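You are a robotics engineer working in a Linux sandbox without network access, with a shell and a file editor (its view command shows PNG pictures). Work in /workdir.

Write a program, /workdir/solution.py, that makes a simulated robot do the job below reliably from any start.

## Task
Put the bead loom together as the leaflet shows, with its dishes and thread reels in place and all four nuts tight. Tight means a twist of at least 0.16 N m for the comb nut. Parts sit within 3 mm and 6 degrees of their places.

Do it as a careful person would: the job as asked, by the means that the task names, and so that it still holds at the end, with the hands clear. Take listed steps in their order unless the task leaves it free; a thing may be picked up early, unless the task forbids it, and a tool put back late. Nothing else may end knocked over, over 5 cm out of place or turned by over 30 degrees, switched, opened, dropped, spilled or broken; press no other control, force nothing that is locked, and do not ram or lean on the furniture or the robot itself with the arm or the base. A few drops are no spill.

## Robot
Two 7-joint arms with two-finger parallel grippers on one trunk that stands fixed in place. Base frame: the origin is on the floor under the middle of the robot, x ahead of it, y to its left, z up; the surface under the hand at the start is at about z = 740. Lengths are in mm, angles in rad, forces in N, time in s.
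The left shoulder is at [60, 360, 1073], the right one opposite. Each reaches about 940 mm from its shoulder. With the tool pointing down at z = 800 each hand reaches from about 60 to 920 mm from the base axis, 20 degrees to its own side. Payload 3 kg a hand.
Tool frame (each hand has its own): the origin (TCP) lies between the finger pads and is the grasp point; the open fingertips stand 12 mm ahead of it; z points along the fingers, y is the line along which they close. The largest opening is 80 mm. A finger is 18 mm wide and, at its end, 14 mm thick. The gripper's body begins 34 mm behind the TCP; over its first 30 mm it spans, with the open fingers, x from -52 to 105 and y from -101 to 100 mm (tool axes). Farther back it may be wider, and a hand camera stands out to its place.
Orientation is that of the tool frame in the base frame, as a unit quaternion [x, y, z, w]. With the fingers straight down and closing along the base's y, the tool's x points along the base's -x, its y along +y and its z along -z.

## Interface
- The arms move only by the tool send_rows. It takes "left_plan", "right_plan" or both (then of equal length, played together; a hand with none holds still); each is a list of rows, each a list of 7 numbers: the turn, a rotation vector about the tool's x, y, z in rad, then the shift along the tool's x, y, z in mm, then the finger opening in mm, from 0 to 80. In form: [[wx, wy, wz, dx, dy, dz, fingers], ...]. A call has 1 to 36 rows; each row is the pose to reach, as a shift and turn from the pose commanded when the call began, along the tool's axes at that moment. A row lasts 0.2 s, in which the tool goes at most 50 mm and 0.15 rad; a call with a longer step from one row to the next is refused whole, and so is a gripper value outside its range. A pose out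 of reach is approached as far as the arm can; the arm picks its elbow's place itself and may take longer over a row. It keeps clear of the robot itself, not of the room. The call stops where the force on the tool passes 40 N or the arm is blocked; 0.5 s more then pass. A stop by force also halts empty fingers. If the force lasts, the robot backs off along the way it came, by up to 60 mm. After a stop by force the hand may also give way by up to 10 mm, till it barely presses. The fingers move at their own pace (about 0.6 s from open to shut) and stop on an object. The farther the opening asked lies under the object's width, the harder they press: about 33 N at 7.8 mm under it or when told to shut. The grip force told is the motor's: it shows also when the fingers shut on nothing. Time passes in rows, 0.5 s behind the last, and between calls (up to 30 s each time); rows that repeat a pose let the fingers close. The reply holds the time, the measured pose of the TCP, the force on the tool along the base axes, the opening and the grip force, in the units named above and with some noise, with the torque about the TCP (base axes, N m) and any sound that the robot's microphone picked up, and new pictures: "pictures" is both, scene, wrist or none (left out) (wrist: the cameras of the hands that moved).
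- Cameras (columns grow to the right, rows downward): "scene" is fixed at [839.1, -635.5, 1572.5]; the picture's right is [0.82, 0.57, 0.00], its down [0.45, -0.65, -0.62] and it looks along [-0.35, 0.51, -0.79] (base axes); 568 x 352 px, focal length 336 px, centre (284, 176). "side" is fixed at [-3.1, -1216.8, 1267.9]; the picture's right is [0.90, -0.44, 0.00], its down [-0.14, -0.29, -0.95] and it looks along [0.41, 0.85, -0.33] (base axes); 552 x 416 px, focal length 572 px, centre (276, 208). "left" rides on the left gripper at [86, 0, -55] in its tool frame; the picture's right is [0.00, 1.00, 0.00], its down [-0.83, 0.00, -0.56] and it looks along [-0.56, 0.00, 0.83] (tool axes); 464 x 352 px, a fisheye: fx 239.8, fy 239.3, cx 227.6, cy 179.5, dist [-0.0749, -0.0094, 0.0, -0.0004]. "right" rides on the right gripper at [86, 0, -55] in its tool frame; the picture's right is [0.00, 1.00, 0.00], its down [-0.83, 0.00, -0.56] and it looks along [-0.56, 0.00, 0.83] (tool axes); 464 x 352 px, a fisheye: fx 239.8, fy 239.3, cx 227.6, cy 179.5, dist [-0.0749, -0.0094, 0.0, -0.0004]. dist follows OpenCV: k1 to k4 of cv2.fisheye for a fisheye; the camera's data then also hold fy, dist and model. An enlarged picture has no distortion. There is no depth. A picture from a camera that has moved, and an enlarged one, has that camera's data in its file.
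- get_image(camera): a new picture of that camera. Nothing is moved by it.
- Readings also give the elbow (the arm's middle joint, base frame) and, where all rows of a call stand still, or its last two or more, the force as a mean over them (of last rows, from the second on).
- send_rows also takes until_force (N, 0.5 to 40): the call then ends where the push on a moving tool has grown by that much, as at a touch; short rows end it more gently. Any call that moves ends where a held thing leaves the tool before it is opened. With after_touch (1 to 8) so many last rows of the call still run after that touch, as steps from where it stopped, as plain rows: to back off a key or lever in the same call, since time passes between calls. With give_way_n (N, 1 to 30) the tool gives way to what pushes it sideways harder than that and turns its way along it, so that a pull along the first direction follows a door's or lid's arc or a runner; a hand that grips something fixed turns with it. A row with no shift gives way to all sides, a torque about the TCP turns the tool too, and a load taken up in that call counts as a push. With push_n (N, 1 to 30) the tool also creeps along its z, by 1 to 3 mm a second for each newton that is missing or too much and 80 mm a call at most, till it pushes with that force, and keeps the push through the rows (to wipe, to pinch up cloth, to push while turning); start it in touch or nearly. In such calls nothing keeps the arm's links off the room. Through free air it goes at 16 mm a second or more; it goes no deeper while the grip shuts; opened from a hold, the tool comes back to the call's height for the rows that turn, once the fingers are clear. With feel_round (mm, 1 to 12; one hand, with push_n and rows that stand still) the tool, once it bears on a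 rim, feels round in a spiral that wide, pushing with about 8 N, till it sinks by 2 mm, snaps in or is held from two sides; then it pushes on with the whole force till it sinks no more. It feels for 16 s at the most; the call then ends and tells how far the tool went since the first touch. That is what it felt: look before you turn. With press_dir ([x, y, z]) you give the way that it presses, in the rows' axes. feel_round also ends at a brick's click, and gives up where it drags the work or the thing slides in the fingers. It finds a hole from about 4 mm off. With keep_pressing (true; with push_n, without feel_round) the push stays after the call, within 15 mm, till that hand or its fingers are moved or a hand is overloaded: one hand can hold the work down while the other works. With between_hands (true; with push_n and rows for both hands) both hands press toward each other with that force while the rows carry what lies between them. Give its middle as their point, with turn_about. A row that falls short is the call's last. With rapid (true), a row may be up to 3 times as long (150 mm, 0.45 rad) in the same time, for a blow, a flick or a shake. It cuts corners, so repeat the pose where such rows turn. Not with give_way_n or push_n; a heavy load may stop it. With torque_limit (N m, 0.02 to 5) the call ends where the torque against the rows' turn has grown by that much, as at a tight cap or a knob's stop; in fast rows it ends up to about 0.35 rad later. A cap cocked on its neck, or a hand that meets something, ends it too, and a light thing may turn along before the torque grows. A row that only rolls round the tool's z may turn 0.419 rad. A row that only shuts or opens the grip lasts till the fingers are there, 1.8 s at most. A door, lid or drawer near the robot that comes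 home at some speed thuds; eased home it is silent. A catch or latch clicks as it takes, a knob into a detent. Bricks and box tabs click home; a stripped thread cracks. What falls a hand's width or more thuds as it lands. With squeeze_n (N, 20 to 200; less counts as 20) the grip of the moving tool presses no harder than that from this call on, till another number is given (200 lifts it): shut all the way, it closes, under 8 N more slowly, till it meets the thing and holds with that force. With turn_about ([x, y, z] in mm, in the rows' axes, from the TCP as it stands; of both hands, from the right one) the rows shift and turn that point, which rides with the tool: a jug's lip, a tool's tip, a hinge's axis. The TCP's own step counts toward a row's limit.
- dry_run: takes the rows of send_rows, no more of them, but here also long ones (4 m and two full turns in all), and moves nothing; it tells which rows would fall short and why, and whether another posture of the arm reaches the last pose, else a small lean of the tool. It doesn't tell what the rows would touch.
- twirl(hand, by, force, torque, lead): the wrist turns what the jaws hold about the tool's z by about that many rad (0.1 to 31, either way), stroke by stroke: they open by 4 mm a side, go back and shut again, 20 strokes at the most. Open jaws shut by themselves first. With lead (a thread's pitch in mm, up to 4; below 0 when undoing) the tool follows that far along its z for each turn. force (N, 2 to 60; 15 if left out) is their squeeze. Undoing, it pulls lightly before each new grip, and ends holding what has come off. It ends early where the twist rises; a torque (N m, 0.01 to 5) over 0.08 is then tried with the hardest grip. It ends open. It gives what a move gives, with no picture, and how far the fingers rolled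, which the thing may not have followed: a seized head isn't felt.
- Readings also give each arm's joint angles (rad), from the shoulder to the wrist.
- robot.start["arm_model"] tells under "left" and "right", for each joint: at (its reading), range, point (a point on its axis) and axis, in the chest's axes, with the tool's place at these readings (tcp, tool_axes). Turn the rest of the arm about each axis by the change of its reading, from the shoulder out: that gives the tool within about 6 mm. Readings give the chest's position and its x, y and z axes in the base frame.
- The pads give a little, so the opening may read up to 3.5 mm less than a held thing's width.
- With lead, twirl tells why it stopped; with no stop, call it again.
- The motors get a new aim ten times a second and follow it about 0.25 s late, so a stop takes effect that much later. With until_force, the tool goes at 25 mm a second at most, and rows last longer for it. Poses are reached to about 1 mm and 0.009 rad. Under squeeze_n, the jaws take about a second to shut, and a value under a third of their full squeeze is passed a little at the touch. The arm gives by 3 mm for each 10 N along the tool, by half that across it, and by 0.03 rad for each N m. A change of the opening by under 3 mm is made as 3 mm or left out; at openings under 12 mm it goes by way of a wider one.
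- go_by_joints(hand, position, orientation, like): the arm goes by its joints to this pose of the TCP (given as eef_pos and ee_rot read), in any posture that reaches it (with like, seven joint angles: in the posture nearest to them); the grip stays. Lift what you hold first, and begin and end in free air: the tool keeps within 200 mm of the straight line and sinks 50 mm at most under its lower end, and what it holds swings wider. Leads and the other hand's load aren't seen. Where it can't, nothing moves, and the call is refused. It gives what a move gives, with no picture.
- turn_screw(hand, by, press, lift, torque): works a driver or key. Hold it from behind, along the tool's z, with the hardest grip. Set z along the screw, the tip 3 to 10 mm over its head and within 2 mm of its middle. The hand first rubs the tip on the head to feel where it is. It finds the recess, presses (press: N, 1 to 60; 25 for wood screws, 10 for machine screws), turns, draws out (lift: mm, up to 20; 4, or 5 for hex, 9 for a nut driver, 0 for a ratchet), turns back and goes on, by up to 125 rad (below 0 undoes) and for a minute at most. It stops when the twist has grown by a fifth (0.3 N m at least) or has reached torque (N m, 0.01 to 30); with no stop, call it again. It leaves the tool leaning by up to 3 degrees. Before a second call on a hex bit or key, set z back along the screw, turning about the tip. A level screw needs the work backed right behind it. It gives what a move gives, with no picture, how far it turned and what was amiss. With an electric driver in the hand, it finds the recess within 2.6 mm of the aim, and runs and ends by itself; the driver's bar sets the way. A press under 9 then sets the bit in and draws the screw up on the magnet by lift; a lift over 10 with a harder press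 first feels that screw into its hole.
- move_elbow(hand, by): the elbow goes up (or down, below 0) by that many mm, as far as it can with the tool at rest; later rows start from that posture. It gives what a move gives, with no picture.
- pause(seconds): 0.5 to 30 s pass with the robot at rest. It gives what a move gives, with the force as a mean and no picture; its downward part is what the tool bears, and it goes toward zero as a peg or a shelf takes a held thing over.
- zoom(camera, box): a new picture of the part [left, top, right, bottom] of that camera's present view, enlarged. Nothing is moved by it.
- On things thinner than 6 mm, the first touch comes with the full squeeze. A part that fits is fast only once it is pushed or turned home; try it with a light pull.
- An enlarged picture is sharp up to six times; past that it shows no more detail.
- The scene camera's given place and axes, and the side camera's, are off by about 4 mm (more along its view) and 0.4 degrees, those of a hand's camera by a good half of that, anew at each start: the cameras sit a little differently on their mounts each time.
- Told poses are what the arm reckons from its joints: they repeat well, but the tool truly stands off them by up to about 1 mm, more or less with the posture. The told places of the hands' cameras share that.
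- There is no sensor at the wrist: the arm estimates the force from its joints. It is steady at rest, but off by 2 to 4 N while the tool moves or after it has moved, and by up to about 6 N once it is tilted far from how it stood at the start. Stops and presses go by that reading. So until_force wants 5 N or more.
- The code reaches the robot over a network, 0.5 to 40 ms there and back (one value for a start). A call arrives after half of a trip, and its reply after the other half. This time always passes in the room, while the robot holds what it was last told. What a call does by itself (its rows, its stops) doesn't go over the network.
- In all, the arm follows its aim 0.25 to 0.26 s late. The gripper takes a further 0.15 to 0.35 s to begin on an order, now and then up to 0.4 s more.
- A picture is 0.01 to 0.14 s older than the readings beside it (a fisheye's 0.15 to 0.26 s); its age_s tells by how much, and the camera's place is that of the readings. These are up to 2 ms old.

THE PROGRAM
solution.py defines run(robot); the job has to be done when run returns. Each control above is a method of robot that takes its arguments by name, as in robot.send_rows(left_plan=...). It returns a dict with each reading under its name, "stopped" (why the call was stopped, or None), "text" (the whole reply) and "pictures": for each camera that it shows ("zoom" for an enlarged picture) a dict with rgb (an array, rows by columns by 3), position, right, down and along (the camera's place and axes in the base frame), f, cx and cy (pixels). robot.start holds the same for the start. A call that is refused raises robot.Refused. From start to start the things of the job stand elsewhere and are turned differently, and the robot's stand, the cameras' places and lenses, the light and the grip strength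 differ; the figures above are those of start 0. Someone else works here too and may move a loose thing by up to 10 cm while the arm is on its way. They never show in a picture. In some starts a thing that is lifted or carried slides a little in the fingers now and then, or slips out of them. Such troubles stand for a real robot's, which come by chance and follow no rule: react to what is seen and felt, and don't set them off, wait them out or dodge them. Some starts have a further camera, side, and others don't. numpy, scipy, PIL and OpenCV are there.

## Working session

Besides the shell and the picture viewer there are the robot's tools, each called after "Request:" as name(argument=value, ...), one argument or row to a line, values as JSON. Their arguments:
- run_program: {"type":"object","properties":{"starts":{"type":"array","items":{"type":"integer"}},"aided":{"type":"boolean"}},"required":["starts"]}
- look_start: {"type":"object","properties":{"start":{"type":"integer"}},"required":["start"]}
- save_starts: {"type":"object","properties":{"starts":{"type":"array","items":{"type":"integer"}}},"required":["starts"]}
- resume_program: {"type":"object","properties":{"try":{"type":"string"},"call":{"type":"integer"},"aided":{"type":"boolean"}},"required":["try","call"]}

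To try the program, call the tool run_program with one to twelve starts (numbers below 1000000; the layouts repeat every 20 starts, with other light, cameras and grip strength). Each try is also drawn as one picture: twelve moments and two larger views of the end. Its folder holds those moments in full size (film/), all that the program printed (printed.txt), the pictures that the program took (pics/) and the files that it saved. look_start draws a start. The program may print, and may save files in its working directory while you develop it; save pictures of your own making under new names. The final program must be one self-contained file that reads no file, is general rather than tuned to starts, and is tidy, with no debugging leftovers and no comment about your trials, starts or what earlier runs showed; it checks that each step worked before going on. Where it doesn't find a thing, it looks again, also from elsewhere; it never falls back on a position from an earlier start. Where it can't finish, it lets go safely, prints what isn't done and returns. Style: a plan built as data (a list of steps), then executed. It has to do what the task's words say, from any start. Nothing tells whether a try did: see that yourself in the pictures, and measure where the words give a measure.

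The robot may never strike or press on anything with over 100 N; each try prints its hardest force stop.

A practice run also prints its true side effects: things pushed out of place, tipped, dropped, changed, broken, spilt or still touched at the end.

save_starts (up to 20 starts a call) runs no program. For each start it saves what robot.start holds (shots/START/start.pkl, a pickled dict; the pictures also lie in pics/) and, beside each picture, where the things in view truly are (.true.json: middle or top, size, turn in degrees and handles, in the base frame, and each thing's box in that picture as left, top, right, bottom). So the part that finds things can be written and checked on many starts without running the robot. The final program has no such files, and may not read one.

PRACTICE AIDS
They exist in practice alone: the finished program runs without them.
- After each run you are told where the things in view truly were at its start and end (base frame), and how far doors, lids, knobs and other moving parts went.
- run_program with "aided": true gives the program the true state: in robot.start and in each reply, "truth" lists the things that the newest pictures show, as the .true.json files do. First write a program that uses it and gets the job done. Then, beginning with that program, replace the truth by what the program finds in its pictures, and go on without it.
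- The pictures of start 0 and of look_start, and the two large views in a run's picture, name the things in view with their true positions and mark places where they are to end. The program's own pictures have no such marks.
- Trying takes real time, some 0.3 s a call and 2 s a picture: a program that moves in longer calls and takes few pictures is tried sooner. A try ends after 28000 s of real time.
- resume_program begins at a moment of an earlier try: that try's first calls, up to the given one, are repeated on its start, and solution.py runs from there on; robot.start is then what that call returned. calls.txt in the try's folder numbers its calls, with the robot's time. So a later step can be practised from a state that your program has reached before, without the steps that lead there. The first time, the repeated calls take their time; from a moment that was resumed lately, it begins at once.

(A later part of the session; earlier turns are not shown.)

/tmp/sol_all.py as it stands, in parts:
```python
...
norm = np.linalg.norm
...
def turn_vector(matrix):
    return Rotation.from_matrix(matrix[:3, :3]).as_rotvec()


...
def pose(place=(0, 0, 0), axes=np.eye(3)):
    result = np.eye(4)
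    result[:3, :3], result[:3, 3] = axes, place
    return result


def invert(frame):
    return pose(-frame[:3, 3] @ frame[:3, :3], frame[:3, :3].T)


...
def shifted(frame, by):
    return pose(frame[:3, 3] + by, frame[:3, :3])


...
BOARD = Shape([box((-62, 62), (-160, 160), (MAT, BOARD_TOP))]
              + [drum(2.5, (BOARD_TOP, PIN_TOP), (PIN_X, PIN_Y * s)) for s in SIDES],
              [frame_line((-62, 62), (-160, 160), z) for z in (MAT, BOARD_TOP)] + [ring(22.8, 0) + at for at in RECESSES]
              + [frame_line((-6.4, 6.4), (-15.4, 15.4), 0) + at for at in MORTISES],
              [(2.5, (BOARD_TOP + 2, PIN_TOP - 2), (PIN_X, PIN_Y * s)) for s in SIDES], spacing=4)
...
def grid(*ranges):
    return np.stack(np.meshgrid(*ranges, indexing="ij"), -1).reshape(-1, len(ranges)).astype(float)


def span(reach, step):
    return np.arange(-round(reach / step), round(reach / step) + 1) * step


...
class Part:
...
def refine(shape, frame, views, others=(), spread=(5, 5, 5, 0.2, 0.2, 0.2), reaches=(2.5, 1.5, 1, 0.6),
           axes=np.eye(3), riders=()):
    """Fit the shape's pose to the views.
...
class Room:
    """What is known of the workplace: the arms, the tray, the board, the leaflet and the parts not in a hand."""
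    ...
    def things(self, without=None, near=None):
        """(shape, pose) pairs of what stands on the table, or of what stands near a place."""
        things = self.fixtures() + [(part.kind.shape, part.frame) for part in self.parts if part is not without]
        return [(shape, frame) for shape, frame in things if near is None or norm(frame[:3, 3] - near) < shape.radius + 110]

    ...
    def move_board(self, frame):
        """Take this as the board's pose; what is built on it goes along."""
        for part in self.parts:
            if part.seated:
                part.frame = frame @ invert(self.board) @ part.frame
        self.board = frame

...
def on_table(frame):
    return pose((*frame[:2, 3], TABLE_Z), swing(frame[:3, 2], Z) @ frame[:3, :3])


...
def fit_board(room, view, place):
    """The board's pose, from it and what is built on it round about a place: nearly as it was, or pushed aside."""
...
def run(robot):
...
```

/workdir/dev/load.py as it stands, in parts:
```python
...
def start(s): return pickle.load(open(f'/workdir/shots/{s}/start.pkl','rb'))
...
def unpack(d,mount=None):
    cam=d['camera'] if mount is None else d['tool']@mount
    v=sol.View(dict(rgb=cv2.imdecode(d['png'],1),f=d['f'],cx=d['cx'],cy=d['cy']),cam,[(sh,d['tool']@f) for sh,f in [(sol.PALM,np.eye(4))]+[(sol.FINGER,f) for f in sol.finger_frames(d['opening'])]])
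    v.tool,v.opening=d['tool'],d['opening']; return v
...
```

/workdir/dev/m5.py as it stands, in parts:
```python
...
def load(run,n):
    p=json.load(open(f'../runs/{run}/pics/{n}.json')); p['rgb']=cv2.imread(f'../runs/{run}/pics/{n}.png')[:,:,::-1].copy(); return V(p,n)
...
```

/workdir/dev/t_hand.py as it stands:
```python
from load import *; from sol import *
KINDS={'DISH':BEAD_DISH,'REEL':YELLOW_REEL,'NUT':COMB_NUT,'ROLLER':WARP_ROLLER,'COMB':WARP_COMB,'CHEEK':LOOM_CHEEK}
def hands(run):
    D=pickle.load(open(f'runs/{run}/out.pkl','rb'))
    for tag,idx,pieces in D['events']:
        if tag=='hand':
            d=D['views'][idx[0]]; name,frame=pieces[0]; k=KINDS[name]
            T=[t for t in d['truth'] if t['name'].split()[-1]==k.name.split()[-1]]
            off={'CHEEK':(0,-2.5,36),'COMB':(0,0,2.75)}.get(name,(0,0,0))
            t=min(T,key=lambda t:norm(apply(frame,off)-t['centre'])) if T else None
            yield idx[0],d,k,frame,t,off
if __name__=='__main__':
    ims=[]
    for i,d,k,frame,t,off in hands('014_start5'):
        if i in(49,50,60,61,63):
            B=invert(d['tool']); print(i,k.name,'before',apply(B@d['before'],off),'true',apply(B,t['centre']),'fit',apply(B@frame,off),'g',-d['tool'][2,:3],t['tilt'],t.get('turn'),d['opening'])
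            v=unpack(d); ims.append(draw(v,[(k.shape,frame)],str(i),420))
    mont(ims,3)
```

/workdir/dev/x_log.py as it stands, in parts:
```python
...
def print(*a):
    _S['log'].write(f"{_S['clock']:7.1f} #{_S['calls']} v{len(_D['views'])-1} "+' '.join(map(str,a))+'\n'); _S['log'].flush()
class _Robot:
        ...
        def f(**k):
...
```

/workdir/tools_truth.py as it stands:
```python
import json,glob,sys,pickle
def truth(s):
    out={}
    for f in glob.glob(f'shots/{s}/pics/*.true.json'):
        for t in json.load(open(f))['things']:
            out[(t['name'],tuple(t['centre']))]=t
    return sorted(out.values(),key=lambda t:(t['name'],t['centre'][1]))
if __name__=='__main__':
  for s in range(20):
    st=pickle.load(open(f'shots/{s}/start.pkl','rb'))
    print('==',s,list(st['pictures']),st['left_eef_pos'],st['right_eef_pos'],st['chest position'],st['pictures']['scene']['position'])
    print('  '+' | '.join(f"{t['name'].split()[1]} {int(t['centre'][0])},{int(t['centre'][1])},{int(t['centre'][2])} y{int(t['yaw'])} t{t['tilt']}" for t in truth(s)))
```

```bash
cd /workdir/dev; cat src/75_handle* src/80_plan*; cat x_log.py x_fast.py; cat t_board.py
```

```text
# ------------------------------------------------------------------ handling

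PITCH, TWIST = 0.8, 0.24  # the studs' thread, and the twist in N m that a nut is turned to


class Lost(Setback):
    """A part is not where it was thought to be."""

    def __init__(self, kind, place):
        super().__init__(f"the {kind.name} has to be looked for")
        self.kind, self.place = kind, place


def lose(room, part):
    room.parts.remove(part)
    return Lost(part.kind, part.frame[:3, 3])


def refit(room, part, views):
    """Measure the part anew in views of the place where it should be."""
    shape, others = part.kind.shape, room.things(part, part.frame[:3, 3])
    level = max(part.kind.rests @ part.frame[2, :3]) > np.cos(0.01)
    tilt = 0.002 if level else 0.03
    fit = refine(shape, part.frame, views, others, (2, 2, 1.5, tilt, tilt, 0.03))
    latest = refine(shape, fit.frame, views[-1:], others, (0.3, 0.3, 0.3, 0.002, 0.002, 0.002), (0.6,))
    if min(fit.share, latest.share + 0.1) < CLEAR_FIT:
        raise lose(room, part)
    part.frame = fit.frame


def take(room, grasp):
    """Look at the part once more, grip it and lift it."""
    arm, part = grasp.arm, grasp.part
    goal = part.frame @ grasp.twin @ grasp.grip
    opening = opening_at(room.relief(without=part), goal, grasp.width)
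    points = apply(part.frame, part.kind.shape.corners * (1 + 7 / part.kind.shape.radius))
    views = [go_and_look(room, arm, points, arm.heading(goal)[1], 0.12, 130 + part.kind.shape.radius, opening)]
    if not travel(room, arm, shifted(goal, Z * HOVER), room.relief(), opening):
        room.failed.append((goal, np.inf))
        raise Setback(f"the {arm.name} hand does not get over the {part.kind.name}")
    refit(room, part, views + [arm.look(points)])
    goal = part.frame @ grasp.twin @ grasp.grip
    arm.move(shifted(goal, Z * (HOVER - 5)))
    if not arm.feel(goal, 9, 5):
        arm.trim(goal)
        arm.set_grip(0)
    if abs(arm.opening - grasp.width + 1) > 3:
        room.failed.append((goal, 0.7))
        arm.set_grip(opening)
        raise lose(room, part)
    held = invert(arm.tool) @ part.frame @ grasp.twin
    held = pose(axes=swing(held[:3, :3] @ grasp.grip[:3, 1], Y)) @ held
    held[1, 3] -= apply(held, grasp.grip[:3, 3])[1]
    room.parts.remove(part)
    arm.load = Load(part.kind, held, grasp.width, part.frame @ grasp.twin)
    arm.move(shifted(arm.aim, Z * 24), 6)


def fit_between_pads(shape, frame, view):
    """The pose of a held part that was at `frame`: as it was, slid downwards, or slid and turned in any way."""
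    closing = view.tool[:3, 1]
    down, ray = (unit(way - closing * (way @ closing)) for way in (-Z, frame[:3, 3] - view.eye))
    axes = np.c_[np.cross(closing, down), closing, down]

    def fitted(frames, sideways, downwards, spin):
        return best(refine(shape, start, [view], (), (sideways, 0.3, downwards, 0.004, spin, 0.004), (1.5, 1, 0.6), axes)
                    for start in frames)

    tries = [nudged(frame, np.r_[ray * depth, closing * spin]) for depth, spin in grid(np.arange(-9, 22, 3), span(0.7, 0.07))]
    fits = [(fitted([frame], 0.4, 0.4, 0.006), 0),
            (fitted([shifted(frame, down * depth) for depth in np.arange(1, 24, 1.5)], 0.4, 1, 0.01), 0.3),
            (fitted(search(shape, [view], (), tries, np.outer(span(18, 0.5), np.cross(closing, ray)), 12), 2, 2, 0.07), 0.9)]
    return max(fits, key=lambda entry: entry[0].evidence - entry[1])[0]


def measure_load(arm):
    """See how the part lies in the fingers.  Returns whether that is clear."""
    load, shape = arm.load, arm.load.kind.shape
    points = apply(arm.tool @ load.frame, shape.corners * (1 + 8 / shape.radius))
    view = arm.look(np.vstack([points, points - 12 * Z]))
    if not arm.holds():
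        raise Setback(f"the {load.kind.name} is no longer in the fingers")
    view.blockers = arm.hand()
    fit = fit_between_pads(shape, arm.tool @ load.frame, view)
    load.frame = invert(arm.tool) @ fit.frame
    return fit.share > 0.55


def fit_board(room, view, place):
    """The board's pose, from it and what is built on it round about a place: nearly as it was, or pushed aside."""
    frame, others = on_table(room.board), room.things(near=place)
    riders = [(part.kind.shape, invert(room.board) @ part.frame) for part in room.parts
              if part.seated and norm(part.frame[:3, 3] - place) < 130]
    kept = refine(BOARD, frame, [view], others, (2, 2, 0.5, 0.001, 0.001, 0.002), (2.5, 1.5, 1, 0.6), riders=riders)
    pushed = best(refine(BOARD, shifted(frame, by), [view], others, (4, 4, 0.5, 0.001, 0.001, 0.03), riders=riders)
                  for by in grid(span(4, 4), span(4, 4), [0]))
    return pushed if pushed.evidence > kept.evidence + 0.6 else kept


def measure_board(room, arm, seat):
    place = apply(room.board, seat[:3, 3])
    view = arm.look(np.vstack([around(place, 45), around(np.r_[place[:2], TABLE_Z + BOARD_TOP], 75)]))
    fit = fit_board(room, view, place)
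    if fit.share < 0.5:
        room.move_board(sight_board(room, arm))
        raise Setback("the board had to be found anew")
    room.move_board(fit.frame)


def slide_in(arm, goal, entry):
    """Lower the load until the tool is at `goal`; after a jam, feel for the way in.  Returns whether it got there."""
    def home():
        return arm.holds() and arm.tool[2, 3] - goal[2, 3] < min(3, entry / 2)

    mouth = shifted(goal, Z * (entry + 4))
    arm.move(mouth, 10)
    arm.trim(mouth)
    for force in (6, 10):
        arm.feel(shifted(arm.aim, Z * (goal[2, 3] - 3 - arm.aim[2, 3])), force)
        if home() or not arm.holds():
            return home()
    if arm.load.jams:
        arm.send([arm.aim] * 3, push_n=8, feel_round=2, press_dir=[*map(float, -arm.aim[2, :3])])
        arm.aim = arm.tool
    return home()


def let_go(room, arm):
    """Open the fingers and draw the hand up.  Returns the part as it was left."""
    part = Part(arm.load.kind, arm.tool @ arm.load.frame)
    arm.set_grip(opening_at(room.relief(), arm.tool, arm.load.width))
    arm.load = None
    room.parts.append(part)
    arm.move(shifted(arm.aim, Z * HOVER), 10)
    return part


def bring(room, arm, goal_options, height):
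    """Carry the load to `height` over its best goal, until it is seen to lie in the fingers as planned.

    Returns the tool's pose at the goal, or None if the load can't be put there as it is held.
    """
    for _ in range(3):
        relief, planned = room.relief(), arm.load.frame
        choice = choose_goal(arm, relief, goal_options, invert(planned), arm.load.width)
        if not choice:
            return None
        if not travel(room, arm, shifted(choice[0], Z * height), relief):
            room.failed.append((choice[0], np.inf))
            continue
        if not measure_load(arm):
            return None
        goal = choice[0] @ planned @ invert(arm.load.frame)
        if norm(goal[:3, 3] - choice[0][:3, 3]) < 2.5 and alike(goal, choice[0]):
            return goal
    return None


def set_down(room, arm):
    """Put the load down on the mat, as near to upright as its hold allows, or else back where it came from."""
    load = arm.load
    for rest in load.kind.rests:
        choice = choose_goal(arm, room.relief(), partial(rest_options, room, load.kind, rest), invert(load.frame), load.width)
        if choice and travel(room, arm, shifted(choice[0], Z * 25), room.relief()):
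            goal = choice[0]
            break
    else:
        goal = load.origin @ invert(load.frame)
        if not travel(room, arm, shifted(goal, Z * 25), room.relief()):
            raise Setback(f"there is no place for the {load.kind.name}")
    arm.feel(shifted(goal, -6 * Z), 6, 2)
    if not arm.holds():
        raise Setback(f"the {load.kind.name} is no longer in the fingers")
    return let_go(room, arm)


def at_seat(room, part, seat):
    """Whether the part lies in this seat, well within the limits of 3 mm and 6 degrees."""
    seats = room.board @ seat @ part.kind.twins
    turns = np.array([turn_vector(invert(frame) @ part.frame) for frame in seats])
    tilts = norm(turns[:, :2] if part.kind.round else turns, axis=1)[norm(turns, axis=1) < 0.5]
    return norm(seats[0, :3, 3] - part.frame[:3, 3]) < 2.7 and tilts.min(initial=1) < rad(4.5)


def confirm(room, arm, part, seat):
    """Check by sight that the part has stayed in its seat."""
    shape = part.kind.shape
    view = arm.look(apply(part.frame, shape.corners * (1 + 8 / shape.radius)))
    fit = refine(shape, room.board @ seat, [view], room.things(part, part.frame[:3, 3]), (1.5, 1.5, 1.5, 0.02, 0.02, 0.03))
    part.frame = fit.frame
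    if fit.share < 0.5 or not at_seat(room, part, seat):
        raise lose(room, part)


def twirl(arm, by):
    """Turn the nut between the fingers down its stud.  Returns whether the twist rose to TWIST."""
    reply = arm.read(arm.robot.twirl(hand=arm.name, by=by, force=20, torque=TWIST, lead=PITCH))
    arm.aim, arm.grip = arm.tool, arm.opening
    return "rose to the torque" in (reply["stopped"] or "")

# ----------------------------------------------------------------- the steps
# A step's action makes one attempt and returns whether the step is done.

def find_loom(room, step):
    """Find the tray with the board on it, measure both hand cameras against that and note what the racks hold."""
    def lay_out(frame):
        room.tray = room.board = frame
        room.parts = [Part(kind, frame @ place) for kind, place in RACKED]

    if room.tray is None:
        lay_out(place_tray(room))
    lay_out(sight_board(room, room.arms_for(room.tray[:3, 3])[0]))
    for arm in sorted(room.arms, key=lambda arm: arm.parked):
        lay_out(calibrate(room, arm))
    return True


def find_parts(room, step):
    look_for(room, missing(room))
    return not missing(room)


def missing(room):
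    """The kinds of part that the plan needs and that are neither known on the table nor in a hand."""
    known = [thing.kind for thing in room.parts + [arm.load for arm in room.arms if arm.load]]
    return list((Counter(step.kind for step in PLAN if step.action is fit_part) - Counter(known)).elements())


def pick_up(room, parts, seat=None):
    """Take one of the parts so that it can be seated or, failing that, set down in a better position."""
    kind = parts[0].kind
    goals = [] if seat is None else [partial(seat_options, room, kind, seat)]
    for goal_options in goals + [partial(rest_options, room, kind, rest) for rest in kind.rests]:
        grasp = choose_grasp(room, parts, goal_options)
        if grasp:
            take(room, grasp)
            return grasp.arm
    room.failed.clear()
    raise lose(room, parts[0])


def free_nuts(room, step):
    """Move any nut that the built-up loom would box in out onto the open mat."""
    def tightness(nut, things):
        relief, grips = Relief(room.bounds() + things), nut.kind.grips[0]
        return (options(room, relief, nut.frame @ SPINS, grips.frames, grips.width)[1].min(1) + grips.costs).min()

    for arm in room.arms:
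        if arm.load:
            raise lose(room, set_down(room, arm))
    nuts = [part for part in room.parts if part.kind is step.kind]
    built = [(later.kind.shape, room.board @ later.seat) for later in PLAN if later.action is fit_part]
    for nut in nuts:
        others = [(NUT, other.frame) for other in nuts if other is not nut]
        if tightness(nut, room.fixtures() + built + others) > max(1.3, tightness(nut, room.things(without=nut)) + 0.3):
            raise lose(room, set_down(room, pick_up(room, [nut])))
    return True


def fit_part(room, step):
    """Get a part of the step's kind into the step's seat."""
    kind, arm = step.kind, next((arm for arm in room.arms if arm.load), None)
    if arm is None:
        loose = [part for part in room.parts if part.kind is kind and not part.seated]
        for part in loose:
            if at_seat(room, part, step.seat):
                part.frame, part.seated = room.board @ step.seat, True
                return True
        if not loose:
            look_for(room, missing(room))
            return False
        arm = pick_up(room, loose, step.seat)
    board = room.board
    goal = bring(room, arm, partial(seat_options, room, kind, step.seat), kind.entry + 22) if arm.load.jams < 3 else None
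    if goal is None:
        raise lose(room, set_down(room, arm))
    measure_board(room, arm, step.seat)
    if not slide_in(arm, room.board @ invert(board) @ goal, kind.entry):
        arm.load.jams += 1
        raise Setback(f"the {kind.name} did not go in")
    part = let_go(room, arm)
    confirm(room, arm, part, step.seat)
    part.frame, part.seated = room.board @ step.seat, True
    return True


def tighten(room, step):
    """Turn the nut that stands on the step's stud down until it is tight."""
    nut = next((part for part in room.parts if part.kind is step.kind
                and norm(part.frame[:3, 3] - apply(room.board, step.seat[:3, 3])) < NUT_RISE + 3), None)
    if nut is None:
        fit_part(room, replace(step, seat=shifted(step.seat, Z * NUT_RISE)))
        return False
    relief, grip, width = room.relief(without=nut), pose(15 * Z, DOWN), step.kind.grips[0].width
    choices = [(arm, choose_goal(arm, relief, partial(seat_options, room, step.kind, step.seat), grip, width))
               for arm in sorted(room.arms, key=lambda arm: arm.parked)]
    arm = next((arm for arm, choice in choices if choice
                and travel(room, arm, shifted(choice[0], Z * 35), room.relief(), width + PLAYS[0])), None)
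    if arm is None:
        raise Setback("no hand gets to the nut")
    measure_board(room, arm, step.seat)
    place = apply(room.board @ step.seat, grip[:3, 3])
    if arm.feel(pose(place, arm.aim[:3, :3]), 9, 5):
        raise Setback("the fingers met something on their way to the nut")
    for _ in range(5):
        goal = pose(place, turn(Z * arm.heading(arm.tool)[1]) @ DOWN)
        arm.move(goal)
        arm.trim(goal)
        if twirl(arm, 25):
            break
    else:
        raise Setback("the nut does not get tight")
    arm.move(shifted(arm.aim, Z * HOVER), 10)
    confirm(room, arm, nut, step.seat)
    nut.frame, nut.seated = room.board @ step.seat, True
    return True


def clear_hands(room, step=None):
    for arm in room.arms:
        if arm.load:
            set_down(room, arm)
        if not arm.parked:
            park(room, arm)
    return True


# ------------------------------------------------------------------ the plan

@dataclass
class Step:
    title: str
    action: Callable
    kind: Kind = None
    seat: np.ndarray = None  # the part's pose in the board's frame
    attempts: int = 12


def cheek_at(x, y, z):
    """A cheek's pose with its slot towards the nearer end of the board."""
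    return pose((x, y, z), np.diag([-np.sign(y), -np.sign(y), 1.0]))


ENDS = (("left", 1), ("right", -1))
CORNERS = [(f"{row} {end}", x, s) for end, s in ENDS for row, x in (("far", MORTISE_X), ("near", -MORTISE_X))]
CROSSWISE = turn(Y * np.pi / 2)
STUDS_Y, COMB_Z = MORTISE_Y - STUD_Y, BOARD_TOP + CHEEK_TOP + 6
NUT_Z, NUT_RISE = COMB_Z + 13, 5  # a nut when it is tight, and how much higher its thread takes

RACKED = [*[(LOOM_CHEEK, cheek_at(*slot)) for slot in RACK_SLOTS],
          *[(WARP_ROLLER, pose((CRADLE_X, ROLLER_Y * s, 32), CROSSWISE)) for s in SIDES],
          *[(WARP_COMB, pose((CRADLE_X, COMB_Y * s, 25))) for s in SIDES]]

PLAN = [
    Step("find the board", find_loom, attempts=3),
    Step("find the loose parts", find_parts, attempts=2),
    *[Step(f"{end} dish", fit_part, BEAD_DISH, pose((RECESS_X, PIN_Y * s, RECESS_FLOOR + 11))) for end, s in ENDS],
    Step("yellow reel on the left pin", fit_part, YELLOW_REEL, pose((PIN_X, PIN_Y, BOARD_TOP + 16.2))),
    Step("green reel on the right pin", fit_part, GREEN_REEL, pose((PIN_X, -PIN_Y, BOARD_TOP + 16.2))),
    Step("nuts out of the loom's way", free_nuts, COMB_NUT),
    *[Step(f"{corner} cheek", fit_part, LOOM_CHEEK, cheek_at(x, MORTISE_Y * s, BOARD_TOP)) for corner, x, s in CORNERS],
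    *[Step(f"{end} roller", fit_part, WARP_ROLLER, pose((0, (MORTISE_Y - SLOT_Y) * s, BOARD_TOP + SLOT_FLOOR + 4), CROSSWISE))
      for end, s in ENDS],
    *[Step(f"{end} comb", fit_part, WARP_COMB, pose((0, STUDS_Y * s, COMB_Z))) for end, s in ENDS],
    *[step for corner, x, s in CORNERS for step in (
        Step(f"{corner} nut on its stud", fit_part, COMB_NUT, pose((x, STUDS_Y * s, NUT_Z + NUT_RISE))),
        Step(f"{corner} nut tight", tighten, COMB_NUT, pose((x, STUDS_Y * s, NUT_Z)), attempts=6))],
    Step("hands clear", clear_hands, attempts=3),
]


def recover(room, setback):
    """After a setback: notice a part that has left the fingers, and find a lost part again."""
    for arm in room.arms:
        if arm.load:
            arm.wait(1.5)
            if not arm.holds():
                place = apply(arm.tool, arm.load.frame[:3, 3])
                place[2] = min(place[2], room.relief().under(place, 10))
                setback, arm.load = Lost(arm.load.kind, place), None
    if isinstance(setback, Lost):
        look_for(room, [setback.kind], setback.place)


def carry_out(room, step):
    setback = None
    for _ in range(step.attempts):
        try:
            if setback:
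                setback, pending = None, setback
                recover(room, pending)
            if step.action(room, step):
                return True
        except (Setback, room.robot.Refused) as trouble:
            print(f"{step.title}: {trouble}")
            setback = trouble
    return False


def run(robot):
    room = Room(robot)
    for number, step in enumerate(PLAN):
        if not carry_out(room, step):
            if room.tray is not None:
                carry_out(room, PLAN[-1])
            print("Not done: " + "; ".join(rest.title for rest in PLAN[number:]))
            return
    print("The loom is put together.")
import pickle, time, traceback, builtins
_G=globals(); _D=dict(views=[],events=[]); _S=dict(clock=0,truth=[],log=None,t0=time.time(),calls=0)
np.set_printoptions(precision=2,suppress=True,linewidth=200)
def print(*a):
    _S['log'].write(f"{_S['clock']:7.1f} #{_S['calls']} v{len(_D['views'])-1} "+' '.join(map(str,a))+'\n'); _S['log'].flush()
class _Robot:
    def __init__(s,r): s.r=r; s.start=r.start; s.Refused=r.Refused
    def __getattr__(s,n):
        def f(**k):
            _S['calls']+=1; rep=getattr(s.r,n)(**k)
            _S['clock']=rep.get('clock',_S['clock']); _S['last']=rep
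            if rep.get('truth'): _S['truth']=rep['truth']
            if n=='dry_run' and 'fall short' in rep['text']: print('    dry:',rep['text'][:200].replace('\n',' '))
            if n not in('dry_run','zoom','get_image'):
                extra={x:rep[x] for x in rep if not x.startswith(('left','right','chest','stop')) and x not in('text','pictures','truth','clock') and not(x.startswith('hardest') and _S.get(x)==rep[x])}
                _S.update({x:v for x,v in extra.items() if x.startswith('hardest')})
                if n=='move_elbow': print('    elbow',k['hand'],rep[k['hand']+'_elbow'])
                extra={x:v for x,v in extra.items() if x not in('went by joints',)}
                if (rep.get('stopped') and 'as much as was asked' not in rep['stopped']) or extra: print('   ',n,{x:k[x] for x in k if not x.endswith('plan')},(rep.get('stopped') or '')[:200],extra)
            return rep
        return f
def _name(shape): return next(n for n in('DISH','REEL','NUT','ROLLER','COMB','CHEEK','BOARD','LEAFLET') if _G[n] is shape)
def _event(tag,n,*pieces): _D['events'].append((tag,list(range(len(_D['views'])-n,len(_D['views']))),[(_name(s),f) for s,f in pieces]))
def _err(kind,frame):
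    T=[t for t in _S['truth'] if t['name'].split()[-1]==kind.name.split()[-1]]
    if not T: return ''
    c=apply(frame,{'CHEEK':(0,-2.5,36),'COMB':(0,0,2.75)}.get(_name(kind.shape),(0,0,0)))
    t=min(T,key=lambda t:norm(c-t['centre'])); return f"TRUE-err {c-t['centre']} tilt {t['tilt']}"
def _diff(a,b,axes=np.eye(3)): return f"{(b[:3,3]-a[:3,3])@axes} {np.degrees(turn_vector(b[:3,:3]@a[:3,:3].T))@axes}"
def _wrap(name):
    def deco(f):
        old=_G[name]; _G[name]=lambda *a,**k: f(old,*a,**k)
    return deco
_look=Arm.look
def _look2(self,points):
    v=_look(self,points)
    _D['views'].append(dict(png=cv2.imencode('.jpg',v.rgb,[1,96])[1],camera=v.camera,tool=v.tool,opening=v.opening,f=v.focal,cx=v.centre[0]+.5,cy=v.centre[1]+.5,arm=self.name)); return v
Arm.look=_look2
_fits=[]
@_wrap('refine')
def _(old,*a,**k):
    f=old(*a,**k); _fits.append(f); del _fits[:-30]; return f
@_wrap('calibrate')
def _(old,room,arm):
    f=old(room,arm); print('calibrated',arm.name,_diff(CAMERA,arm.mount),f[:3,3]); _event('cal',5,(BOARD,f)); return f
@_wrap('find_leaflet')
def _(old,room,views):
    f=old(room,views); print('leaflet',None if f is None else _diff(room.tray,f)); return f
@_wrap('identify')
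def _(old,kinds,views,others,spot,floors):
    k,f=old(kinds,views,others,spot,floors); print('  identify',spot,k and k.name,f'{f.share:.2f}',f.frame[:3,3],f'tilt {np.degrees(angle(f.frame[:3,2],Z)):.0f}',_err(k,f.frame) if k else '')
    _event(f'id {f.share:.2f}',len(views),*([(k.shape,f.frame)] if k else [])); return k,f
@_wrap('take')
def _(old,room,g):
    t=g.part.frame@g.twin@g.grip; print('  take',g.part.kind.name,g.arm.name,f'cost {g.cost:.2f} lean {np.degrees(np.arccos(-t[2,2])):.0f} yaw {np.degrees(g.arm.heading(t)[1]):.0f}',g.part.frame[:3,3])
    old(room,g); print('  held',g.arm.opening,g.arm.load.frame[:3,3])
@_wrap('refit')
def _(old,room,part,views):
    a=part.frame
    try: old(room,part,views)
    finally: f=_fits[-2]; print('  refit',_diff(a,f.frame),f'{f.share:.2f} {_fits[-1].share:.2f}',_err(part.kind,f.frame)); _event('refit',len(views),(part.kind.shape,f.frame))
@_wrap('fit_between_pads')
def _(old,*a):
    f=_S['fit']=old(*a); return f
@_wrap('fit_board')
def _(old,room,view,place):
    f=_S['fit']=old(room,view,place); _D['views'][-1].update(board=room.board,place=place,parts=[(p.kind.name,p.frame,p.seated) for p in room.parts],tray=room.tray,load=[(a.load.kind.name,a.load.frame) for a in room.arms if a.load]); return f
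@_wrap('measure_load')
def _(old,arm):
    a=arm.load.frame; r=old(arm); k=arm.load.kind
    print('  inhand',_diff(a,arm.load.frame),f"{_S['fit'].share:.2f}",_err(k,arm.tool@arm.load.frame)); _event('hand',1,(k.shape,arm.tool@arm.load.frame)); _D['views'][-1]['before']=arm.tool@a; _D['views'][-1]['truth']=_S['truth']; return r
@_wrap('measure_board')
def _(old,room,arm,seat):
    a=room.board
    try: old(room,arm,seat)
    finally:
        p=pose(seat[:3,3]); print('  tray',_diff(a@p,room.board@p),f'z {room.board[2,3]:.1f} share {_S["fit"].share:.2f}'); _event('tray',1,(BOARD,room.board),*[(q.kind.shape,q.frame) for q in room.parts if q.seated])
@_wrap('slide_in')
def _(old,arm,goal,entry):
    c=_S['calls']; r=old(arm,goal,entry); print('  slide',r,arm.tool[:3,3]-goal[:3,3],'F',arm.force,'calls',_S['calls']-c); return r
@_wrap('confirm')
def _(old,room,arm,part,seat):
    try: old(room,arm,part,seat)
    finally: print('  confirm',_diff(room.board@seat,part.frame),f'{_fits[-1].share:.2f}',_err(part.kind,room.board@seat)); _event('confirm',1,(part.kind.shape,part.frame))
@_wrap('set_down')
def _(old,room,arm):
    p=old(room,arm); print('  set down',p.frame[:3,3],f'tilt {np.degrees(angle(p.frame[:3,2],Z)):.0f}'); return p
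_trouble=[]
@_wrap('carry_out')
def _(old,room,step):
    print('==',step.title,f"real {time.time()-_S['t0']:.0f} cpu {time.process_time():.0f}"); _S['room']=room; return old(room,step)
@_wrap('recover')
def _(old,room,setback):
    _trouble.append(f"{_S['clock']:.0f}:{str(setback)[:40]}"); return old(room,setback)
@_wrap('run')
def _(old,robot):
    _S['log']=open('log.txt','w')
    try: old(_Robot(robot))
    except Exception: print(traceback.format_exc())
    pickle.dump(_D,open('out.pkl','wb'))
    builtins.print(len(_trouble),'setbacks;',open('log.txt').read().strip().split('\n')[-1][:110])
# development only: tighten one nut and measure the twist that frees it again
_t=[s for s in PLAN if s.action is tighten]
def _loosen(room,step):
    arm=next(a for a in room.arms if not a.parked); place=apply(room.board@step.seat,15*Z)
    arm.set_grip(36); goal=pose(place,turn(Z*arm.heading(arm.tool)[1])@DOWN); arm.move(goal,5); arm.trim(goal); arm.set_grip(0)
    out=[]
    for i in range(14):
        arm.send([arm.aim@pose(axes=turn(-Z*0.012))]*2); out.append(_S['last'][arm.name+'_torque'][2])
    print('  loosen',out,arm.opening); arm.set_grip(36); arm.move(shifted(arm.aim,Z*50),10); return True
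_old_run=run
def run(robot):
    keep=_t[int(robot.start['left_eef_pos'][0])%4]
    PLAN[:]=[x for s in PLAN for x in ([s] if s.action is not tighten else [s,Step('loosen',_loosen,None,s.seat,1)] if s is keep else [])]
    _old_run(robot)
from t_hand import *
import glob,time
from multiprocessing import Pool
class R: pass
def one(run):
    D=pickle.load(open(f'runs/{run}/out.pkl','rb')); s=int(run.split('start')[1]); r=R(); r.start=start(s); room=Room(r); out=[]; held=None
    for tag,idx,pieces in D['events']:
        if tag=='cal': room.tray=room.board=first=pieces[0][1]
        if tag=='hand': held=(KINDS[pieces[0][0]].shape,pieces[0][1],idx[0])
        if tag=='tray':
            d=D['views'][idx[0]]; v=unpack(d); old=pieces[0][1]
            room.parts=[Part(KINDS[n],room.board@invert(old)@f,True) for n,f in pieces[1:]]
            if held[2]==idx[0]-1: v.blockers.append(held[:2]); place=held[1][:3,3]-Z*40
            else: place=d['tool'][:3,3]-50*Z
            f=fit_board(room,v,place); p=invert(room.board)@pose(place); room.board=f.frame
            e=(f.frame@p)[:3,3]-(first@p)[:3,3]; out.append(f"{e[0]:.1f},{e[1]:.1f},{e[2]:.1f}/{np.degrees(turn_vector(f.frame))[2]:.1f}/{f.share:.2f}")
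    return run+' '+' '.join(out)
with Pool(2) as p:
    for r in p.map(one,['014_start5','014_start4','014_start11','014_start12']): print(r)
```

```bash
cd /workdir/dev; cat t_hand.py load.py; ls ../runs | tail -20; ls runs 2>/dev/null | head -3; time OMP_NUM_THREADS=1 python t_board.py
```

```text
from load import *; from sol import *
KINDS={'DISH':BEAD_DISH,'REEL':YELLOW_REEL,'NUT':COMB_NUT,'ROLLER':WARP_ROLLER,'COMB':WARP_COMB,'CHEEK':LOOM_CHEEK}
def hands(run):
    D=pickle.load(open(f'runs/{run}/out.pkl','rb'))
    for tag,idx,pieces in D['events']:
        if tag=='hand':
            d=D['views'][idx[0]]; name,frame=pieces[0]; k=KINDS[name]
            T=[t for t in d['truth'] if t['name'].split()[-1]==k.name.split()[-1]]
            off={'CHEEK':(0,-2.5,36),'COMB':(0,0,2.75)}.get(name,(0,0,0))
            t=min(T,key=lambda t:norm(apply(frame,off)-t['centre'])) if T else None
            yield idx[0],d,k,frame,t,off
if __name__=='__main__':
    ims=[]
    for i,d,k,frame,t,off in hands('014_start5'):
        if i in(49,50,60,61,63):
            B=invert(d['tool']); print(i,k.name,'before',apply(B@d['before'],off),'true',apply(B,t['centre']),'fit',apply(B@frame,off),'g',-d['tool'][2,:3],t['tilt'],t.get('turn'),d['opening'])
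            v=unpack(d); ims.append(draw(v,[(k.shape,frame)],str(i),420))
    mont(ims,3)
"""exec all src files into a module named sol"""
import glob,types,sys,pickle,os
os.chdir('/workdir'); sys.path.insert(0,'/workdir')
def source(): return '\n'.join(open(f).read() for f in sorted(glob.glob('/workdir/dev/src/*.py')))
sol=types.ModuleType('sol'); sys.modules['sol']=sol
open('/tmp/sol_all.py','w').write(source())
exec(compile(source(),'/tmp/sol_all.py','exec'),sol.__dict__)
import numpy as np; np.set_printoptions(precision=2,suppress=True,linewidth=170)
from tools_truth import truth
def start(s): return pickle.load(open(f'/workdir/shots/{s}/start.pkl','rb'))
def centre(s):
    return np.mean([t['centre'][:2] for t in truth(s) if 'roller' in t['name']],0)+[120,0]
import cv2
def unpack(d,mount=None):
    cam=d['camera'] if mount is None else d['tool']@mount
    v=sol.View(dict(rgb=cv2.imdecode(d['png'],1),f=d['f'],cx=d['cx'],cy=d['cy']),cam,[(sh,d['tool']@f) for sh,f in [(sol.PALM,np.eye(4))]+[(sol.FINGER,f) for f in sol.finger_frames(d['opening'])]])
    v.tool,v.opening=d['tool'],d['opening']; return v
COL=[0,1,3,4,6,8,10,11,12,13,15,17]
def col(s): return pickle.load(open(f'/workdir/runs/010_start{s}/out.pkl','rb'))
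def draw(v,pieces=(),text='',size=None,others=(),colour=(0,255,0)):
    im=np.ascontiguousarray(v.rgb[:,:,::-1]); 
    for shape,frame in pieces:
        p,_=v.outline(shape,frame,others)
        for u in v.project(sol.apply(frame,p)): cv2.circle(im,tuple(int(round(a*8)) for a in u),10,colour,-1,cv2.LINE_AA,3)
    if size: k=size/max(im.shape[:2]); im=cv2.resize(im,None,fx=k,fy=k,interpolation=cv2.INTER_AREA if k<1 else cv2.INTER_CUBIC)
    cv2.putText(im,text,(3,13),0,.42,(0,255,255),1); return im
def mont(ims,cols,path='/workdir/v/a.png'):
    H=max(i.shape[0] for i in ims); W=max(i.shape[1] for i in ims)
    ims=[np.pad(i,((0,H-i.shape[0]),(0,W-i.shape[1]),(0,0))) for i in ims]
    while len(ims)%cols: ims.append(np.zeros_like(ims[0]))
    cv2.imwrite(path,np.vstack([np.hstack(ims[i:i+cols]) for i in range(0,len(ims),cols)]))
010_start13
010_start15
010_start17
010_start3
010_start4
010_start6
010_start8
011_start10
011_start17
012_start0
012_start2
013_start0
014_start1
014_start11
014_start12
014_start15
014_start18
014_start3
014_start4
014_start5
014_start5 0.1,-0.1,0.5/0.2/0.74 0.1,-0.1,-0.0/0.1/0.89 0.7,-0.5,-0.1/0.1/0.80 4.0,-1.4,0.1/-0.4/0.81 3.0,-0.4,-0.3/-0.3/0.74 5.3,-1.3,0.0/-0.4/0.84 5.0,-0.8,-0.1/-0.4/0.77 1.5,-1.3,-0.0/-0.5/0.87 1.7,-1.3,0.0/-0.5/0.88 1.7,-0.1,0.0/-0.5/0.87 4.5,-0.8,0.3/-0.4/0.78 1.7,-0.8,-0.1/-0.4/0.75 4.9,-0.2,-0.1/-0.4/0.66 2.1,-0.9,0.5/-0.4/0.67 4.8,-1.3,-0.3/-0.3/0.64 4.7,-1.5,-0.1/-0.3/0.65 4.7,-0.2,-0.2/-0.3/0.73 1.8,-1.3,0.3/-0.4/0.71 1.9,-0.4,0.3/-0.3/0.74
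014_start4 -0.0,0.4,-0.1/0.2/0.83 -1.0,0.3,0.2/0.2/0.90 -1.3,0.4,0.4/0.1/0.90 -0.7,0.9,0.4/0.1/0.72 -0.0,0.9,0.0/0.1/0.79 0.3,0.2,0.0/0.1/0.88 -0.8,-4.2,-0.0/0.1/0.60 -1.0,0.7,0.0/0.1/0.88 -0.7,1.0,-0.4/0.1/0.84 -0.9,0.8,-0.2/0.1/0.82 -0.5,0.8,0.2/0.1/0.74 -0.3,0.6,0.6/0.1/0.65
014_start11 -0.3,-0.1,0.0/-0.0/0.85 -0.7,0.5,0.1/-0.0/0.78 0.2,0.0,-0.3/-0.0/0.84 -0.4,0.1,0.3/-0.6/0.82 -0.3,5.0,0.0/-0.0/0.61 -0.0,0.2,-0.0/0.0/0.88 0.0,0.2,-0.0/0.0/0.83 0.0,0.2,0.0/0.0/0.87 -0.2,0.3,-0.5/-0.0/0.80 0.2,0.2,-0.0/-0.0/0.75 0.0,0.3,-0.6/0.0/0.77 -0.0,0.1,0.9/0.1/0.66 -0.2,0.3,-0.5/0.2/0.75 0.2,0.1,-0.6/0.1/0.77 -0.8,-0.1,1.2/0.1/0.70 0.1,0.0,0.3/-0.0/0.69 0.0,0.5,-0.4/-0.0/0.70
014_start12 0.5,0.2,-0.0/0.2/0.72 0.4,0.4,0.1/0.1/0.80 0.3,0.1,0.3/0.2/0.76 0.4,-0.1,-0.2/0.2/0.82 0.7,0.2,-0.0/0.2/0.87 0.8,0.2,-0.0/0.2/0.74 0.1,0.5,0.0/0.1/0.77 0.1,0.2,-0.0/0.2/0.87 1.0,0.3,-0.5/0.1/0.83 -0.3,0.0,-0.2/0.2/0.80 0.9,0.6,0.3/0.3/0.74 0.2,-0.3,-0.7/0.2/0.81 1.0,0.3,-0.1/0.2/0.74 1.1,-0.4,-0.6/0.2/0.78 1.5,-0.1,-0.1/0.3/0.72 0.3,0.0,-0.6/0.3/0.79 0.3,-0.5,-0.2/0.2/0.75
real	0m11.003s
user	0m18.360s
sys	0m0.212s
```

```bash
cd /workdir/dev; cat > t_board2.py <<'E'
from t_hand import *
class R: pass
def cases(run):
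    D=pickle.load(open(f'runs/{run}/out.pkl','rb')); s=int(run.split('start')[1]); r=R(); r.start=start(s); room=Room(r); held=None
    for tag,idx,pieces in D['events']:
        if tag=='cal': room.tray=room.board=first=pieces[0][1]
        if tag=='hand': held=(KINDS[pieces[0][0]].shape,pieces[0][1],idx[0])
        if tag=='tray':
            d=D['views'][idx[0]]; v=unpack(d); old=pieces[0][1]
            room.parts=[Part(KINDS[n],room.board@invert(old)@f,True) for n,f in pieces[1:]]
            if held[2]==idx[0]-1: v.blockers.append(held[:2]); place=held[1][:3,3]-Z*40
            else: place=d['tool'][:3,3]-50*Z
            yield room,v,place,first
if __name__=='__main__':
  for run,n in(('014_start4',6),('014_start11',4)):
    for i,(room,v,place,first) in enumerate(cases(run)):
        if i==n:
            frame, others = on_table(room.board), room.things(near=place); p=invert(room.board)@pose(place)
            riders = [(part.kind.shape, invert(room.board) @ part.frame) for part in room.parts if part.seated and norm(part.frame[:3, 3] - place) < 130]
            print(run,'prior',((frame@p)-(first@p))[:3,3],np.degrees(turn_vector(frame@invert(first))),len(riders))
            def show(t,f): print(t,((f.frame@p)-(first@p))[:3,3],np.degrees(turn_vector(f.frame@invert(first))),f'{f.share:.2f} {f.evidence:.2f}',len(f.support))
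            show('kept',refine(BOARD, frame, [v], others, (2, 2, 0.5, 0.001, 0.001, 0.002), (2.5, 1.5, 1, 0.6), riders=riders))
            for by in grid(span(4, 4), span(4, 4), [0]): show(str(by),refine(BOARD, shifted(frame, by), [v], others, (4, 4, 0.5, 0.001, 0.001, 0.03), riders=riders))
            show('first',refine(BOARD, first, [v], others, (2, 2, 0.5, 0.001, 0.001, 0.002), (2.5, 1.5, 1, 0.6), riders=riders))
            break
        room.move_board(fit_board(room,v,place).frame)
E
OMP_NUM_THREADS=1 python t_board2.py
```

```text
014_start4 prior [ 0.21  0.13 -0.  ] [ 0.   -0.   -0.02] 2
kept [-0.79  0.12 -0.01] [ 0.   -0.   -0.03] 0.57 0.90 8
[-4. -4.  0.] [-3.17 -4.18 -0.02] [0.   0.   0.01] 0.33 -0.34 69
[-4.  0.  0.] [-3.15  0.61 -0.01] [0.   0.   0.01] 0.49 0.90 47
[-4.  4.  0.] [-3.22  4.22 -0.02] [0.   0.   0.09] 0.12 -1.37 41
[ 0. -4.  0.] [-0.77 -4.19 -0.02] [ 0.    0.   -0.02] 0.60 1.84 69
[0. 0. 0.] [-0.96 -0.01 -0.  ] [ 0.   -0.   -0.22] 0.25 0.25 2
[0. 4. 0.] [-0.8   4.36 -0.  ] [-0.   -0.   -0.04] 0.49 0.85 41
[ 4. -4.  0.] [ 1.42 -4.19 -0.  ] [-0.   -0.   -0.04] 0.32 -0.42 74
[4. 0. 0.] [1.54 0.63 0.01] [-0. -0. -0.] 0.47 0.78 51
[4. 4. 0.] [ 1.69  1.98 -0.02] [ 0.    0.   -0.65] 0.17 -1.31 52
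first [-0.77 -0.01 -0.01] [ 0.   -0.   -0.01] 0.62 1.09 10
014_start11 prior [ 1.36  0.11 -0.  ] [-0.   -0.   -0.64] 2
kept [ 1.31 -0.36  0.  ] [ 0.    0.   -0.62] 0.50 0.83 29
[-4. -4.  0.] [-2.64 -3.89 -0.  ] [-0.   -0.   -0.64] 0.00 -0.54 7
[-4.  0.  0.] [-3.98 -0.18 -0.  ] [-0.    0.   -0.02] 0.52 0.85 19
[-4.  4.  0.] [-2.34  5.04  0.01] [ 0.    0.   -0.12] 0.34 -0.19 68
[ 0. -4.  0.] [ 1.36 -3.89 -0.  ] [-0.   -0.   -0.64] 0.00 -0.85 12
[0. 0. 0.] [ 0.03 -0.18 -0.  ] [-0.    0.   -0.03] 0.54 0.99 22
[0. 4. 0.] [-0.28  5.05  0.01] [ 0.   -0.   -0.04] 0.61 1.91 68
[ 4. -4.  0.] [ 2.47 -3.54 -0.  ] [-0.   -0.   -0.17] 0.48 0.71 25
[4. 0. 0.] [ 2.35 -0.18 -0.01] [-0.   -0.    0.05] 0.54 1.18 45
[4. 4. 0.] [2.43 5.04 0.01] [ 0.   -0.   -0.13] 0.46 0.76 74
first [-0.02  0.12 -0.04] [-0.01  0.    0.01] 0.60 1.38 33
```

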